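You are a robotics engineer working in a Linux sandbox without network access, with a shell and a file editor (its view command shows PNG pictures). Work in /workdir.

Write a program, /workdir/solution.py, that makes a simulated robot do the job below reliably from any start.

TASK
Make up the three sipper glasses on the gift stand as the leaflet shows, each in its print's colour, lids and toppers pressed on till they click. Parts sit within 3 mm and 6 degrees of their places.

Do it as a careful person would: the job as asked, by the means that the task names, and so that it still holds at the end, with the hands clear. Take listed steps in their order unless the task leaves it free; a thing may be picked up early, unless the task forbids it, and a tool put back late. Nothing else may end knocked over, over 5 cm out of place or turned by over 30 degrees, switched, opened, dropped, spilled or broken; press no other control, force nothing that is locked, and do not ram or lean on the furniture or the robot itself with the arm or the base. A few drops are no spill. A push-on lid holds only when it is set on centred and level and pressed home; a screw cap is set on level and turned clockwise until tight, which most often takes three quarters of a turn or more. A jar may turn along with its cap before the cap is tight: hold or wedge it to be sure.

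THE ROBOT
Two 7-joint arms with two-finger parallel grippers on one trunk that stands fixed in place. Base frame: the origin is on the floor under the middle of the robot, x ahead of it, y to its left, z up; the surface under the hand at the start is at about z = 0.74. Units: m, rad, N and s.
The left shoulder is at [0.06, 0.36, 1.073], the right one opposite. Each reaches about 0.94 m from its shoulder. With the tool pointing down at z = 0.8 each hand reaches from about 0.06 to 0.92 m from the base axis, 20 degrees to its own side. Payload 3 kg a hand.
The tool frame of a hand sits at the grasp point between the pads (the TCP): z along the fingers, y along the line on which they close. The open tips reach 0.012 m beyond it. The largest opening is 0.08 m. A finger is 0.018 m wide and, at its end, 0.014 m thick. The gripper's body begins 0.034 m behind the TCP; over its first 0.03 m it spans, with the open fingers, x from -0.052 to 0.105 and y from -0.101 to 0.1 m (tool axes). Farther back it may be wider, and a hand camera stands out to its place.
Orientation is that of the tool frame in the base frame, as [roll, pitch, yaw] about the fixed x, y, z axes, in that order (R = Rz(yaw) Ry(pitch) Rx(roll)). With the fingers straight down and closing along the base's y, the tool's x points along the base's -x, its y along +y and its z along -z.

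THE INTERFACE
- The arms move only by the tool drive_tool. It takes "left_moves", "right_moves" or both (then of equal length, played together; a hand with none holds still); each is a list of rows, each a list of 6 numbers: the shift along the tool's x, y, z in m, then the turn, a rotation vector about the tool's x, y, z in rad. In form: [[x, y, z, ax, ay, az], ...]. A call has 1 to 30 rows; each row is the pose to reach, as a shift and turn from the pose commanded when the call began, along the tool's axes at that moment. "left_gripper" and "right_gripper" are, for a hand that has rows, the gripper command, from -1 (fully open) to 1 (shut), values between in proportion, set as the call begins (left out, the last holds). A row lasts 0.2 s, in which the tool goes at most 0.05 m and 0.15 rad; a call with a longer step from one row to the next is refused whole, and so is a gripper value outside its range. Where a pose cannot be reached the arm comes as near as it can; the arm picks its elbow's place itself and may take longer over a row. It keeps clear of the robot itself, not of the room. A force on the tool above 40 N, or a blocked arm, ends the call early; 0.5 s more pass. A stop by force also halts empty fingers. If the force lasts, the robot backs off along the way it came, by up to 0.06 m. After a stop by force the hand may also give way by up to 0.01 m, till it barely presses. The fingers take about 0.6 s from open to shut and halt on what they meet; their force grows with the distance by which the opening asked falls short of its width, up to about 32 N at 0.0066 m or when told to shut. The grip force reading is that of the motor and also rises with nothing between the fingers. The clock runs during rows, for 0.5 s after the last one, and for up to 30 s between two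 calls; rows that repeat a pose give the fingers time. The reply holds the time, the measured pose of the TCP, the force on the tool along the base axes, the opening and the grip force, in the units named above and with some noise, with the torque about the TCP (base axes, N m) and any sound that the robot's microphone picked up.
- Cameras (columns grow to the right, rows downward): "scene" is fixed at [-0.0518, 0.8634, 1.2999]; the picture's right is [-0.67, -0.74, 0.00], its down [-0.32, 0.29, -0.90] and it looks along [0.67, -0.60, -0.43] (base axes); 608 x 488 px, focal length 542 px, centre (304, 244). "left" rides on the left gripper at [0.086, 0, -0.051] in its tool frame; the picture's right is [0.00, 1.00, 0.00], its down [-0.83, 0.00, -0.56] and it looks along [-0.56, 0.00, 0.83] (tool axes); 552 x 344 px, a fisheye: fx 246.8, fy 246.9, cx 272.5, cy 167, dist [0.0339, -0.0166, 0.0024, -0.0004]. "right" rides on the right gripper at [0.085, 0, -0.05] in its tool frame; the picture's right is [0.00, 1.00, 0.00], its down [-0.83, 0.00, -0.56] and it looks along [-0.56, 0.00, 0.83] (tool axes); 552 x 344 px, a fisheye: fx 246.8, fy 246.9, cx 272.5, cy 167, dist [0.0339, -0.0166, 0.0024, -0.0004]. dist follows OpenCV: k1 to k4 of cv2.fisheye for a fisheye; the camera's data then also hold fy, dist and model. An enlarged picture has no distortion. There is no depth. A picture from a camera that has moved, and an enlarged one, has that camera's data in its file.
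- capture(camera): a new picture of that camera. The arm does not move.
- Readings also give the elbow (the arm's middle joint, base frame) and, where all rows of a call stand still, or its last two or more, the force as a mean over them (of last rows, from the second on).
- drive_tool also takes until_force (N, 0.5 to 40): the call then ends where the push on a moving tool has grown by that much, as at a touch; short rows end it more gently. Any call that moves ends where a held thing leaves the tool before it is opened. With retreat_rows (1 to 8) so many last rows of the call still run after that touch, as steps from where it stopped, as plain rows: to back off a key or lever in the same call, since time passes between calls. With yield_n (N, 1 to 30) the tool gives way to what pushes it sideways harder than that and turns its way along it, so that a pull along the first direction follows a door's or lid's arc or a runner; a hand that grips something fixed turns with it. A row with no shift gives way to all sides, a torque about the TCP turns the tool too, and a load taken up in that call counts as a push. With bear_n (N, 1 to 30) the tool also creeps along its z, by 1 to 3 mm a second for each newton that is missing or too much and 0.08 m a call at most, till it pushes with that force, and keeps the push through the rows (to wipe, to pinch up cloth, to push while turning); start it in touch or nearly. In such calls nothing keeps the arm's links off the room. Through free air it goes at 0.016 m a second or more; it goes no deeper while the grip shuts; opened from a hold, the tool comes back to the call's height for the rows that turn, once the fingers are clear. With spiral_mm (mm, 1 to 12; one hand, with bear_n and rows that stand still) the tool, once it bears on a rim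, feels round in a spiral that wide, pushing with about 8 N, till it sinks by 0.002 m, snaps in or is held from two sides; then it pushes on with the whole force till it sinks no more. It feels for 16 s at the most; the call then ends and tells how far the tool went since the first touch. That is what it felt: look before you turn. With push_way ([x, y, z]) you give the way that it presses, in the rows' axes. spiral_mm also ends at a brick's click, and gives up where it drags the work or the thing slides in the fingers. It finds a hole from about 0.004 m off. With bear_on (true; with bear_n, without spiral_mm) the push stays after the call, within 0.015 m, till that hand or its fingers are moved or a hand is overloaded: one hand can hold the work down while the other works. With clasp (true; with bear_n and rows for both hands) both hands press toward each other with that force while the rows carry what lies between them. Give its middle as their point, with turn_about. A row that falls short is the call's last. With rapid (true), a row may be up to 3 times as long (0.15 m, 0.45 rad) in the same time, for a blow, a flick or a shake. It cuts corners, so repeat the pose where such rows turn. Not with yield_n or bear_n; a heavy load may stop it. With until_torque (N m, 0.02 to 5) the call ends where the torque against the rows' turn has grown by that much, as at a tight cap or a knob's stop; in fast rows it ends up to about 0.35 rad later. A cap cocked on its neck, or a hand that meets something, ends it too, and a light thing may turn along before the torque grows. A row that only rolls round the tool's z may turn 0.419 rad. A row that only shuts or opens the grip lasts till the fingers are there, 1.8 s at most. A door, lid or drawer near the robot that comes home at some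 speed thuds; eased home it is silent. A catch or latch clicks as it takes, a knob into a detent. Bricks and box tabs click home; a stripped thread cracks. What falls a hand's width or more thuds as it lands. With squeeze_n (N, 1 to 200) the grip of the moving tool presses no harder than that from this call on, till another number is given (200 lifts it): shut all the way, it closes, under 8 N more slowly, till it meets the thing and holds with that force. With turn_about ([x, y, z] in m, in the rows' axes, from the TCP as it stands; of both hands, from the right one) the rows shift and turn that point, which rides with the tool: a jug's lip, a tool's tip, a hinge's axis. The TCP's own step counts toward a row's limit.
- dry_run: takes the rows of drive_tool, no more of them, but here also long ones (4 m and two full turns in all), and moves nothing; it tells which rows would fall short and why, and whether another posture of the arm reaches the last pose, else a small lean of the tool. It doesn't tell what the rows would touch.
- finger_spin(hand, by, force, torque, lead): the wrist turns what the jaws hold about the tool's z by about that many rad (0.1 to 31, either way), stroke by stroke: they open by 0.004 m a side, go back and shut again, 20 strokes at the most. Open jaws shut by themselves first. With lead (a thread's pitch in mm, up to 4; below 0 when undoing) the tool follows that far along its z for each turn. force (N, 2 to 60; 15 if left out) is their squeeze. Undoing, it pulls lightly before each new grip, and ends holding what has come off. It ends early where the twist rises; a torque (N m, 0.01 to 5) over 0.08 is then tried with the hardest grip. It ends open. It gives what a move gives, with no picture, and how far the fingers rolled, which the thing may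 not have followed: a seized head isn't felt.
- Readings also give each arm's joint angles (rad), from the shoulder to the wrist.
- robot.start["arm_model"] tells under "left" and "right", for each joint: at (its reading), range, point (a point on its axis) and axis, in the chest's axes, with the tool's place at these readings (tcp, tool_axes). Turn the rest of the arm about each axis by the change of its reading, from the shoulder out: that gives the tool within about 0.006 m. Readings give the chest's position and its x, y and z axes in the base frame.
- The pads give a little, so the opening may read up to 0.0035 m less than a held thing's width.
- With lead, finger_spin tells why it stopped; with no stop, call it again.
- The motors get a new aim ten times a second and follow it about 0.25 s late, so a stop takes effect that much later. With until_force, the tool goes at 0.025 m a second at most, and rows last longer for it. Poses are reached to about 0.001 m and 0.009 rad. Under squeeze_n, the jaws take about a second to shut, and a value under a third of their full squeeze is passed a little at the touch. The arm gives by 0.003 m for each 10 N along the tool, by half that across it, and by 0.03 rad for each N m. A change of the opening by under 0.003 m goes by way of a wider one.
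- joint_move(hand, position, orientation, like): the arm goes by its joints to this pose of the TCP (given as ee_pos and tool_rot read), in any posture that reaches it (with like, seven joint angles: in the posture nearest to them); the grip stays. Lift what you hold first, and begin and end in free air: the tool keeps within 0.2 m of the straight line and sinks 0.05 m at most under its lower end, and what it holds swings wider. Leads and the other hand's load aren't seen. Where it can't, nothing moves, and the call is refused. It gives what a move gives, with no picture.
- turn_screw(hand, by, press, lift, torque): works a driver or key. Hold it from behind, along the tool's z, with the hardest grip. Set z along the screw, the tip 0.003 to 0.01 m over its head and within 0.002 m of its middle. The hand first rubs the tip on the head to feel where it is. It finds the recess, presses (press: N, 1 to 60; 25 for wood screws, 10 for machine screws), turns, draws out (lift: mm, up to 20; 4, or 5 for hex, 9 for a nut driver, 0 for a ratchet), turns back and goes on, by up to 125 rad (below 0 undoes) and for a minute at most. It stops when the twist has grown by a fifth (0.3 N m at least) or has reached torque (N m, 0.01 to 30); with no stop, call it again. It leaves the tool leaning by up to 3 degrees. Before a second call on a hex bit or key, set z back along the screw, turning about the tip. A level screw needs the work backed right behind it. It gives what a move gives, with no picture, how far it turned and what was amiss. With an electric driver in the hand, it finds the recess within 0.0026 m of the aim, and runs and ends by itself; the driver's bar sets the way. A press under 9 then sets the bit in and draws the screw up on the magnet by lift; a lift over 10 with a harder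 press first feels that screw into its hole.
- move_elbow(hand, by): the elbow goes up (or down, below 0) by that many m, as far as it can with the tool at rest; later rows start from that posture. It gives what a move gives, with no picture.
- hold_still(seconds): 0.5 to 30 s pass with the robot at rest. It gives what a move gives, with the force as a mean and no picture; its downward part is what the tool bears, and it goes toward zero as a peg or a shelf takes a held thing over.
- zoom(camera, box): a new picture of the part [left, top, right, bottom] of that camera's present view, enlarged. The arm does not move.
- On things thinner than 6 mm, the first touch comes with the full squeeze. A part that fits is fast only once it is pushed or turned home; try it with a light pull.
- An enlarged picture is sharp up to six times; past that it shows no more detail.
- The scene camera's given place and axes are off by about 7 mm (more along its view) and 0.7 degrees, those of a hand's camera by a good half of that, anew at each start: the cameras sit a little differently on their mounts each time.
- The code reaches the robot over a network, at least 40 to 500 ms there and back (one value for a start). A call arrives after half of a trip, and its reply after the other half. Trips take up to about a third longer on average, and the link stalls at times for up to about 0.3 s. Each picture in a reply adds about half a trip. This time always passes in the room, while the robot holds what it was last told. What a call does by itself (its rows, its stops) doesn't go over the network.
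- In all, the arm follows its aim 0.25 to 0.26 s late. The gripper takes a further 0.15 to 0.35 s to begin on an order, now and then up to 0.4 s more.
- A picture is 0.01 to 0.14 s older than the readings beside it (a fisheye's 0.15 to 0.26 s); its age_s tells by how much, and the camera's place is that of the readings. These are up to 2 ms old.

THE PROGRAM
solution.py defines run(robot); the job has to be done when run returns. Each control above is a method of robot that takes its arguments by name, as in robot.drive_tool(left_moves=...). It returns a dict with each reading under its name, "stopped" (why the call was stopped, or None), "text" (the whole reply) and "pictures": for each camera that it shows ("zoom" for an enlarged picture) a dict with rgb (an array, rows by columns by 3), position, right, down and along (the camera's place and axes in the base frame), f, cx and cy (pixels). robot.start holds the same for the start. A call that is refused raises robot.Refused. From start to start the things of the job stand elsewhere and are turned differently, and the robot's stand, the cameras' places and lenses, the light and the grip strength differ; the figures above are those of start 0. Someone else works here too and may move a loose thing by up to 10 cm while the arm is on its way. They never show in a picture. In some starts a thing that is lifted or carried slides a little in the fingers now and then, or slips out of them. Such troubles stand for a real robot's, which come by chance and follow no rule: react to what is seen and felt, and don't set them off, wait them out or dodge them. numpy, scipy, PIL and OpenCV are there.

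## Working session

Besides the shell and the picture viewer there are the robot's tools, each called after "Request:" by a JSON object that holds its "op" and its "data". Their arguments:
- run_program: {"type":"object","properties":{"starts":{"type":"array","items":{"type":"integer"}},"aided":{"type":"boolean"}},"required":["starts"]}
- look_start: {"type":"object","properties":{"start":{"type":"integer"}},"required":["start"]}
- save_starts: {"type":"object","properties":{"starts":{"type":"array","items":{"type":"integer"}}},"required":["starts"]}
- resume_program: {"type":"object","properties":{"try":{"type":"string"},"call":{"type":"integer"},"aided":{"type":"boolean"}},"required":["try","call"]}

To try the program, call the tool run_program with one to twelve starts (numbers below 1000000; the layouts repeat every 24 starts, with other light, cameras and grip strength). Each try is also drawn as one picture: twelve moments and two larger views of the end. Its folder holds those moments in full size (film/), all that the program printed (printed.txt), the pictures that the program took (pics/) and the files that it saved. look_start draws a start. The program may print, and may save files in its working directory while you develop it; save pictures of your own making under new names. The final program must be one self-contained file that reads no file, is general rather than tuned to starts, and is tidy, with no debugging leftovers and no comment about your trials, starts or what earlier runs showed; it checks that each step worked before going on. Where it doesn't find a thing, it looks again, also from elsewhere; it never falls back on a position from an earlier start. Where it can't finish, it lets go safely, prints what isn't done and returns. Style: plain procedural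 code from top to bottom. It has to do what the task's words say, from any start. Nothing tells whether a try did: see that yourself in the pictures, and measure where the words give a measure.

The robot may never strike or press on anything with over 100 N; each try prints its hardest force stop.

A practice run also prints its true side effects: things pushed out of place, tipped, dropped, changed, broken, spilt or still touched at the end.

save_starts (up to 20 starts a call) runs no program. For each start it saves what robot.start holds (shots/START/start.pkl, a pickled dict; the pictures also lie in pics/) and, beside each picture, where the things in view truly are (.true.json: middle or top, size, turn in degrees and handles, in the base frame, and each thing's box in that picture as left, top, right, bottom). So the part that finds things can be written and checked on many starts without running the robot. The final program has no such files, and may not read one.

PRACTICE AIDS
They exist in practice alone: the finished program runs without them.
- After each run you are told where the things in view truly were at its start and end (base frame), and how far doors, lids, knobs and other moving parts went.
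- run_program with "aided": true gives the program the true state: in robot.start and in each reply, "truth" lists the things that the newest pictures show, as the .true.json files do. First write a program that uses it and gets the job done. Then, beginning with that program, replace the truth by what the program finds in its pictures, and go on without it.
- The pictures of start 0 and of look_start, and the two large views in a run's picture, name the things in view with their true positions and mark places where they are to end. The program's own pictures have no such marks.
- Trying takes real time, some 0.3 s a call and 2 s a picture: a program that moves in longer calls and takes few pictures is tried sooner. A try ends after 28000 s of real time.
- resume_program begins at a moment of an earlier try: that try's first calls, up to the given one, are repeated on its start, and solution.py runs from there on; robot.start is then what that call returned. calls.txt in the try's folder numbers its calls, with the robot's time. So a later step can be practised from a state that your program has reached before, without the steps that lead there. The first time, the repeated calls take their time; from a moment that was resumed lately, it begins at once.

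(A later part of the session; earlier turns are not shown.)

```bash
cd /workdir; cat dev/p5*.py; cat dev/dbg.py
```

```text
# ------------------------------------------------------------------ looking around

SURVEY = {"left": (0.12, 0.36, 0.58), "right": (-0.05, -0.27)}
# Yaw and pitch (degrees), height of the tool and the target's place in the picture (degrees right, down).
MOUNT_VIEWS = [(-80, 0, 0.93, 0, 5), (-40, 0, 0.93, 28, -25), (-20, -15, 0.95, 0, 0), (0, 20, 1.08, 0, 0),
               (0, 28, 0.93, 0, 5), (40, 0, 0.93, -28, -25), (40, 0, 1.08, 25, -15), (80, 0, 0.93, 0, 5)]


def survey(shift):
    """Wide pictures of the whole table from above."""
    pictures = []
    for hand in HANDS:
        park(other_hand(hand))
        p, R = measured(hand)
        move(hand, [(np.r_[p[:2], 1.08], R)], gap=0)
        for x, pitch, ys in ((0.68 - shift, 3, SURVEY[hand]), (0.5 - shift, 15, SURVEY[hand][::-1])):
            for y in ys:
                move(hand, [(np.array([x, y - SIDE[hand] * shift, 1.08]), tool(0, pitch))])
                pictures.append(develop(zoom(hand, [142, 0, 402, 260])))
    state["leaflet"] = np.zeros((0, 3))
    state["table"] = find_table(pictures)
    state["leaflet"] = find_leaflet(pictures)
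    return pictures


def measure_mount(hand, pictures):
    """Find how the camera sits on the hand, from views of one lid or boot. True if they agree."""
    park(other_hand(hand))
    own = [picture for picture in pictures if picture["hand"] == hand]
    seen = [part for picture in own for colour in COLOURS for kind in ("lid", "boot")
            for part in find([picture], kind, colour, [])[:1] if part["score"] > 0.48]
    if not seen:
        return False
    target = min(seen, key=lambda part: np.linalg.norm(part["p"][:2] - [0.52, 0.2 * SIDE[hand]]) + tilt(part) / 200)
    offset, axes = state["mount"][hand]
    sightings = []
    for yaw, pitch, height, right, down in MOUNT_VIEWS:
        R = tool(heading(target["p"] - shoulder(hand)) + np.radians(yaw), pitch)
        way = R @ axes @ np.r_[np.tan(np.radians([right, down])), 1]
        p = target["p"] + way * (height + (R @ offset)[2] - target["p"][2]) / way[2] - R @ offset
        pose = lifted(hand, (p, R), 0, obstacles(), margin=0.04)
        if reaches(hand, *pose) and is_free(hand, pose, 0, obstacles()) and travel(hand, pose):
            picture = develop(zoom_on(hand, target["p"], 0.055))
            part = best_match([picture], [target], grid(0.026, 0.0015), [6, 6, 6, 5, 5, 5])
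            part = fit([picture], part, [20, 20, 20, 5, 5, 5])
            if part["score"] > 0.5:
                place, view = camera(picture)
                sightings.append((picture, (part["p"] - place) @ view))

    def misfit(x):
        state["mount_error"][hand] = x[:6]
        rows = [x[:3] / 0.006, x[3:6] / 0.01, (x[8:] - target["p"][2]) / 0.01]
        for picture, q in sightings:
            place, view = camera(picture)
            miss = (x[6:] - place) @ view - q
            along = miss @ unit(q)
            rows += [(miss - along * unit(q)) / 0.0002, [along / 0.003]]
        return np.concatenate(rows)

    result = least_squares(misfit, np.r_[np.zeros(6), target["p"]], loss="soft_l1", x_scale=1e-3)
    return len(sightings) >= 5 and np.median(abs(misfit(result.x))) < 2


def look_at(hand, part, R, distance, side):
    """Bring the camera near the part, the tool turned about as given, and take a picture of it."""
    middle = part["p"] + GRIPS[part["kind"]][0] * part["R"][:, 2]
    outward = np.cross(unit((middle - shoulder(hand)) * [1, 1, 0]), UP)
    gap = max(GRIPS[part["kind"]][2] + SPARE, 0.04)
    points = obstacles()
    for lean, sign in itertools.product(np.radians(range(0, 50, 8)), (1, -1)):
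        leaning = turn(outward * lean) @ R
        p = middle + UP * distance / 2 - leaning @ [0, sign * side, distance / 2]
        pose = lifted(hand, (p, leaning), gap, points)
        if reaches(hand, *pose) and is_free(hand, pose, gap, points):
            travel(hand, pose, gap)
            break
    return develop(zoom_on(hand, surface(part)[::9], 0.022))


def track(pictures, part, guesses, shifts, doubt, known, frame=np.eye(3)):
    """The part near where it is expected, or from the wider guesses if that fits clearly better."""
    near = best_match(pictures, [part], grid(0.002, 0.001), doubt, known, frame)
    far = best_match(pictures, guesses, shifts, doubt, known, frame)
    return far if far["score"] > 1.15 * near["score"] else near


def examine(hand, part, R, known):
    """Look at a loose part from two sides. Gives it as measured (or None) and the pictures."""
    park(other_hand(hand))
    pictures = [look_at(hand, part, R, distance, side) for distance, side in ((0.11, 0.07), (0.07, 0))]
    doubt = [3, 3, 3, 5, 5, 5]
    turns = [part["R"] @ turn(UP * np.radians(roll)) @ turn([flip, 0, 0]) for flip in (0, np.pi)[:1 + (tilt(part) > 45 or part["kind"] != "glass")]
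             for roll in (range(0, 60, 10) if part["kind"] == "topper" else [0])]
    found = [best_match(pictures, [dict(part, R=R) for R in turns], cube(0.006, 0.0015), doubt, around(part, known))]
    if found[0]["score"] < SURE[part["kind"]]:
        found += [other for other in find(pictures, part["kind"], part["colour"], known)
                  if part["kind"] != "glass" or np.linalg.norm(other["p"] - part["p"]) < 0.045]
    best = min(found, key=by_score)
    best = dict(fit(pictures, best, doubt, around(best, known)), score=best["score"])
    still = fit(pictures[-1:], best, [0.5] * 6, around(best, known))["score"] > FOUND
    return (best if best["score"] > FOUND and still else None), pictures


def identify_glasses(pictures, colours):
    """Find the glasses that are still missing and tell them apart by the colours of their prints."""
    things = state["things"]
    hints = find(pictures, "glass", None, others())
    glasses, evidence = [], []
    things.update({("hint", i): hint for i, hint in enumerate(hints) if hint["score"] > FOUND})
    for hint in hints:
        if len(glasses) == len(colours) or any(np.linalg.norm(hint["p"] - glass["p"]) < 0.045 for glass in glasses):
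            continue
        hand = min(HANDS, key=lambda hand: np.linalg.norm(hint["p"] - shoulder(hand)))
        known = [part for key, part in things.items() if key[0] != "hint"] + glasses
        glass, views = examine(hand, hint, tool(heading(hint["p"] - shoulder(hand))), known)
        if glass:
            glasses.append(glass)
            evidence.append(sum(print_marks(view, glass) for view in views))
    for key in [key for key in things if key[0] == "hint"]:
        del things[key]
    if len(glasses) == len(colours):
        order = max(itertools.permutations(colours), key=lambda order: sum(
            np.log(marks[COLOURS.index(colour)] + 30) for marks, colour in zip(evidence, order)))
        things.update({("glass", colour): dict(glass, colour=colour) for glass, colour in zip(glasses, order)})


def take_stock(pictures):
    """Find the stand and all parts that are not on it yet. True if none is missing."""
    things, done = state["things"], state["done"]
    loose = [key for key in itertools.product(("lid", "boot", "straw", "topper", "glass"), COLOURS) if key not in done]
    before = {key: things.pop(key) for key in loose if key in things}
    if not done:
        things.clear()
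        stand = find_stand(pictures, [])
        if stand is None:
            return False
        things[STAND] = stand
    for key in loose:
        kind, colour = key
        if kind != "glass":
            things.update({key: part for part in find(pictures, kind, colour, others())[:1]})
        elif key in before:
            glass = best_match(views_of(pictures, before[key]), [before[key]], cube(0.003, 0.0015), [2] * 6)
            if glass["score"] > 0.7 * before[key]["score"]:
                things[key] = before[key]
        if kind == "straw" and key in things and tilt(things[key]) < 10:
            things.setdefault(("holder", colour), thing("holder", None, things[key]["p"] + UP * (half_height("holder") - half_height(kind))))
    missing = [colour for colour in COLOURS if ("glass", colour) not in things]
    if missing:
        identify_glasses(pictures, missing)
    state["mats"] = find_mats(pictures, others())
    return all(key in things for key in loose)


def look_around():
    """Survey the table and take stock, from other places again if something is missing."""
    return any(take_stock(survey(shift)) for shift in (0, 0.06, 0.12))


# ------------------------------------------------------------------ handling a part

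def holds(hand, kind):
    return abs(finger_gap(hand) - GRIPS[kind][2] + 0.001) < 0.0035


def let_go(hand, kind):
    """Open the fingers and rise straight off the part."""
    set_fingers(hand, GRIPS[kind][2] + SPARE)
    move(hand, [raised(measured(hand), 0.035)])


def pick(key, early):
    """Find the part and grip it. Gives the job with the part in the tool frame, or None."""
    things, kind = state["things"], key[0]
    job, looked = plan(key, early), []
    while job and job["hand"] not in looked:
        looked.append(job["hand"])
        part = examine(job["hand"], things[key], job["pose"][1], others(key))[0]
        if part is None:
            return None
        things[key] = part
        job = plan(key, early)
    if job is None:
        return None
    hand = job["hand"]
    park(other_hand(hand))
    gap = GRIPS[kind][2] + SPARE
    tips = hand_corners(job["pose"], gap)[:6, :, 2].min()
    above = raised(job["pose"], surface(things[key])[:, 2].max() - tips + 0.008)
    if not (travel(hand, above, gap) and move(hand, [above])):
        return None
    if lower(hand, measured(hand)[0][2] - job["pose"][0][2], 3):
        move(hand, [raised(measured(hand), 0.001)])
    if measured(hand)[0][2] < job["pose"][0][2] + 0.004:
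        set_fingers(hand, 0)
    if not holds(hand, kind):
        let_go(hand, kind)
        return None
    held = in_hand(measured(hand), things[key])
    held["p"][1] = 0
    held["R"] = turn(shortest_turn(held["R"][:, 2], held["R"][:, 2] * [1, 0, 1])) @ held["R"]
    return dict(job, held=held)


def check_grip(hand, held, also=()):
    """Measure how the part sits in the fingers. Gives that, and the picture with the part left out."""
    pose = measured(hand)
    part = carried(pose, held)
    picture = develop(zoom_on(hand, np.vstack([surface(part)[::9], *also]), 0.008))
    rolls = np.radians([0, -20, 20] if held["kind"] == "topper" else [0])
    swings = np.radians(np.arange(-24, 25, 2 if held["kind"] in ("straw", "glass") else 6))
    guesses = [carried((pose[0], pose[1] @ turn([0, swing, 0])), dict(held, R=held["R"] @ turn(UP * roll)))
               for swing in swings for roll in rolls]
    shifts = grid(0.008, 0.001)[:, [0, 2, 1]] * [held["kind"] != "straw", 1, 1]
    doubt = [0.4 if held["kind"] == "straw" else 1.5, 0.7, 2, 1.5, 3, 6]
    part = track([picture], part, guesses, shifts @ pose[1].T, doubt, (), pose[1])
    return (in_hand(pose, part) if part["score"] > HINT else held), blanked(picture, cover(picture, surface(part), 0.001))


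def set_down(job, held):
    """Stand or lay the held part on a free spot of the table."""
    hand, key = job["hand"], (held["kind"], held["colour"])
    for rise in (0.03, 0.016):
        pose = best_put(hand, held, job["goal"], obstacles(key))[1]
        if pose is None or not travel(hand, raised(pose, rise), held=held):
            return False
        held = check_grip(hand, held)[0]
    lower(hand, 0.021, 2.5)
    state["things"][key] = carried(measured(hand), held)
    return holds(hand, held["kind"])


def find_support(pictures, below, key):
    """The support as the pictures show it, or None."""
    support = state["things"][below]
    doubt = [3, 3, 2, 0.2, 0.2, 1] if below == STAND else [3, 3, 2, 1, 1, 0.1]
    support = track(pictures, support, [support], cube(0.008, 0.001), doubt, around(support, others(below, key)))
    return support if support["score"] > HINT else None


def push_in(hand, held, goal):
    """Lower the held part into its seat, and press a lid or topper till it clicks. True if it got there."""
    def short():
        return carried(measured(hand), held)["p"][2] - goal["p"][2]

    line_up(hand, held["p"] - half_height(held["kind"]) * held["R"][:, 2], goal["mouth"])
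    state["heard"] = ""
    lower(hand, short() + 0.004, 3)
    if held["kind"] not in ("lid", "topper"):
        return short() < 0.003
    if "snap" not in state["heard"] and short() < DEPTHS[goal["on"][0]] - 0.002:
        lower(hand, short() + 0.008, 15)
    return "snap" in state["heard"]


def insert(job, held):
    """Line the held part up over its support by eye and push it in. True if it went all the way."""
    hand, goal, things = job["hand"], job["goal"], state["things"]
    key, below = (held["kind"], held["colour"]), goal["on"]
    points, pictures = obstacles(key), []
    for attempt in range(10):
        pose = best_put(hand, held, goal, points)[1]
        if pose is None:
            return False
        over = raised(pose, DEPTHS[below[0]] + 0.006)
        if attempt == 0:
            views = [lifted(hand, (over[0] + over[1] @ [-0.03, side, 0], over[1]), finger_gap(hand), points, held)
                     for side in (0.03, -0.03)]
            arrived = travel(hand, min(views, key=lambda view: view[0][2] + stretch(hand, *view) / 10), held=held)
        elif attempt == 1 or np.linalg.norm(turn_vector(over[1].T @ measured(hand)[1])) > 0.15:
            arrived = travel(hand, over, held=held)
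        else:
            arrived = move(hand, [raised(measured(hand), max(0, over[0][2] - measured(hand)[0][2])), over])
        if not (arrived and holds(hand, key[0])):
            return False
        held, picture = check_grip(hand, held, [goal["mouth"] + 0.03 * circle(8)])
        pictures = pictures[:1] + [picture]
        support = find_support(pictures, below, key)
        if support is None:
            return False
        things[below] = support
        goal = seated(key, below, support)
        if attempt > 0 and tilt(carried(measured(hand), held)) < 2 and push_in(hand, held, goal):
            things[key] = goal
            return holds(hand, key[0])
    return False


def sits_right(hand, key):
    """Look whether the part that was just let go sits on its place."""
    things = state["things"]
    part = things[key]
    move(hand, [raised(measured(hand), 0.02)])
    picture = develop(zoom_on(hand, surface(part)[::9], 0.015))
    seen = track([picture], part, [part], grid(0.008, 0.001), [2, 2, 1, 3, 3, 3], around(part, others(key)))
    things[key] = seen
    return seen["score"] > HINT and np.linalg.norm(seen["p"] - part["p"]) < 0.003 and tilt(seen) < 5


def bring(key, early=False):
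    """Take one part to its place, or if it is early for that, to a free spot. True when it is there."""
    for _ in range(8):
        job = pick(key, early)
        if job:
            hand, goal = job["hand"], job["goal"]
            arrived = insert(job, job["held"]) if "on" in goal else set_down(job, job["held"])
            let_go(hand, key[0])
            if arrived and (early or goal.get("on") == home(key)["on"] and sits_right(hand, key)):
                return True
            if arrived:
                continue
        if not look_around():
            return False
    return False


def run(machine):
    begin(machine)
    state.update(things={}, done=set(), mats=np.zeros(CELLS.shape[:2]))
    pictures = survey(0)
    for hand in HANDS:
        measure_mount(hand, pictures)
    state["leaflet"] = find_leaflet(pictures)
    if take_stock(pictures) or look_around():
        for number, key in enumerate(ORDER):
            if key[1] == COLOURS[0]:
                for later in ORDER[number + 1:]:
                    if boxed_in(later):
                        bring(later, early=True)
            if not bring(key):
                break
            state["done"].add(key)
    for hand in HANDS:
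        park(hand)
    for kind, colour in ORDER:
        if (kind, colour) not in state["done"]:
            print(f"Not done: the {colour} {kind} is not in its place.")
# ---- development wrappers
import time as _time, pickle as _pickle, traceback as _tb
np.set_printoptions(precision=4, suppress=True, linewidth=200)
_D = dict(n=0, t0=_time.time(), truth=[], log=[], k=0, out=open('log.txt', 'w'))
_KIND = {'glass boot': 'boot', 'sipper lid': 'lid', 'straw topper': 'topper', 'straw': 'straw', 'sipper glass': 'glass', 'gift stand': 'stand'}
def _p(*a):
    print('%4d %4d' % (_time.time() - _D['t0'], state['reply'].get('clock', 0)), *a, file=_D['out'], flush=True)
def _truth(part):
    c = [t for t in _D['truth'] if [v for k, v in _KIND.items() if t['name'].endswith(k)][:1] == [part['kind']] and (part['kind'] in ('glass', 'stand') or t['name'].startswith(part['colour']))]
    return min(c, key=lambda t: np.linalg.norm(t['centre'] - part['p'])) if c else None
def _err(part):
    if part is None: return 'None'
    t = _truth(part)
    s = '%s %s sc%d tilt%.1f' % ((part['colour'] or '-')[:3], part['kind'], 100 * part.get('score', 0), tilt(part))
    return s + (' err%s/%d' % (((part['p'] - t['centre'] - UP * .003 * (part['kind'] == 'stand')) * 1000).round(1), t['tilt']) if t else ' at %s' % part['p'].round(3))
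def _save(tag, pictures, parts, known=()):
    ims = []
    for pic in pictures:
        im = np.clip(pic['rgb'] * 1.25, 0, 255).astype(np.uint8)
        for part in parts:
            if part:
                for u in outline(pic, part, known)[1]: cv2.circle(im, (int(u[0] * 8), int(u[1] * 8)), 6, (0, 255, 0), -1, cv2.LINE_AA, 3)
        ims.append(cv2.resize(im, (552, 552)))
    _D['k'] += 1
    cv2.imwrite('d%03d_%s.jpg' % (_D['k'], tag), np.hstack(ims)[..., ::-1])
    return 'd%03d' % _D['k']
def _light(x):
    if isinstance(x, dict) and 'rgb' in x: return {k: v for k, v in x.items() if k in ('position', 'axes', 'f', 'cx', 'cy', 'hand', 'pose', 'gap', 'n', 'truth')}
    if isinstance(x, (list, tuple)): return type(x)(map(_light, x))
    return x
def _snap(tag, *a):
    _D['log'].append((tag, _D['k'] + 1, _pickle.dumps((_light(a), {k: state[k] for k in ('things', 'done', 'mount_error', 'table') if k in state}))))
def _wrap(name):
    def deco(f):
        g = globals()[name]
        globals()[name] = lambda *a, **k: f(g, *a, **k)
    return deco
class _Rob:
    def __init__(s, r): s.r = r; s.start = r.start; s.Refused = r.Refused
    def __getattr__(s, n):
        def call(**k):
            r = getattr(s.r, n)(**k)
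            if n == 'zoom': _D['truth'] = r.get('truth', [])
            if n == 'dry_run' and 'short' in r['text']: _p('     dry:', r['text'][:150])
            if n == 'drive_tool' and (r['stopped'] and 'as was asked' not in r['stopped'] or r.get('heard')): _p('     drive:', (r['stopped'] or '')[:160], r.get('heard', ''))
            return r
        return call
@_wrap('zoom')
def _(g, *a):
    pic = g(*a); pic['n'] = _D['n']; pic['truth'] = _D['truth']; _D['n'] += 1; _D['log'].append(('pic', pic['n'], _light(pic))); return pic
@_wrap('move')
def _(g, hand, way, *a, **k):
    r = g(hand, way, *a, **k)
    if not r: _p('     move failed', hand, way[-1][0], measured(hand)[0], 'gap', finger_gap(hand))
    return r
@_wrap('measure_mount')
def _(g, hand, *a):
    r = g(hand, *a); e = state['mount_error'][hand]; _p('mount', hand, r, (e[:3] * 1000).round(1), np.degrees(e[3:]).round(2)); return r
@_wrap('take_stock')
def _(g, pictures):
    _snap('stock', pictures); r = g(pictures)
    _p('stock', r, np.array(state['table']), 'missing', [k for k in ORDER if k not in state['things']], ' '.join('%s%s:%d' % (k[0][0], (k[1] or '-')[:2], 100 * v.get('score', 0)) for k, v in state['things'].items())); return r
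@_wrap('print_marks')
def _(g, *a):
    r = g(*a); _p('   marks', r.round()); return r
@_wrap('examine')
def _(g, hand, part, R, known):
    r = g(hand, part, R, known); _snap('examine', r[1], part, known, r[0])
    _p('  examine', hand, _err(r[0]), 'moved %.1f' % (1000 * np.linalg.norm(r[0]['p'] - part['p'])) if r[0] else '', _save('examine', r[1], [r[0] or part], around(part, known))); return r
def _desc(h, P):
    return '%d/%d' % (np.degrees(wrist_turn(h, *P)), angle(P[1][:, 2], -UP) * np.sign(P[1][2, 0]))
@_wrap('pick')
def _(g, key, early):
    _p('PICK', key, 'early' * early); _snap('pick', key); job = g(key, early)
    if job: _p('  picked', job['hand'], _desc(job['hand'], job['pose']), '>', _desc(job['hand'], job['put']), job['goal'].get('on', 'rest%d' % tilt(job['goal'])), 'gap', finger_gap(job['hand']), 'held', (job['held']['p'] * 1000).round(1))
    else: _p('  pick failed', [finger_gap(h) for h in HANDS])
    return job
@_wrap('check_grip')
def _(g, hand, held, *a):
    r = g(hand, held, *a); _snap('grip', r[1], held, r[0]); part = carried(measured(hand), r[0])
    _p('  grip', _err(part), 'shift', ((r[0]['p'] - held['p']) * 1000).round(1), 'turn %.1f' % angle(r[0]['R'][:, 2], held['R'][:, 2]), _save('grip', [dict(r[1], clear=r[1]['clear'] * 0 + 1)], [part])); return r
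@_wrap('find_support')
def _(g, pictures, below, key):
    old = state['things'][below]; _snap('support', pictures, below, key); r = g(pictures, below, key)
    _p('  support', _err(r), 'shift', ((r['p'] - old['p']) * 1000).round(1) if r else '', _save('support', pictures, [r or old], around(old, others(below, key)))); return r
@_wrap('push_in')
def _(g, hand, held, goal):
    r = g(hand, held, goal); c = carried(measured(hand), held)
    _p('  PUSH', r, ((c['p'] - goal['p']) * 1000).round(1), state['heard'], state['reply'][hand + '_ft_force']); return r
@_wrap('set_down')
def _(g, job, held):
    r = g(job, held); c = carried(measured(job['hand']), held); _p('  set down', r, ((c['p'] - job['goal']['p']) * 1000).round(1)); return r
@_wrap('sits_right')
def _(g, hand, key):
    old = state['things'][key]; r = g(hand, key); new = state['things'][key]
    _p('  sits', r, _err(new), 'off', ((new['p'] - old['p']) * 1000).round(1)); return r
@_wrap('run')
def _(g, machine):
    try: g(_Rob(machine))
    except Exception: print(_tb.format_exc()[-1500:]); _p(_tb.format_exc())
    _p('END', len(state['done']))
    print('done', len(state['done']), 'real', int(_time.time() - _D['t0']), 'pics', _D['n'])
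    _pickle.dump(dict(log=_D['log'], state={k: v for k, v in state.items() if k not in ('reply',)}), open('log.pkl', 'wb'))
```

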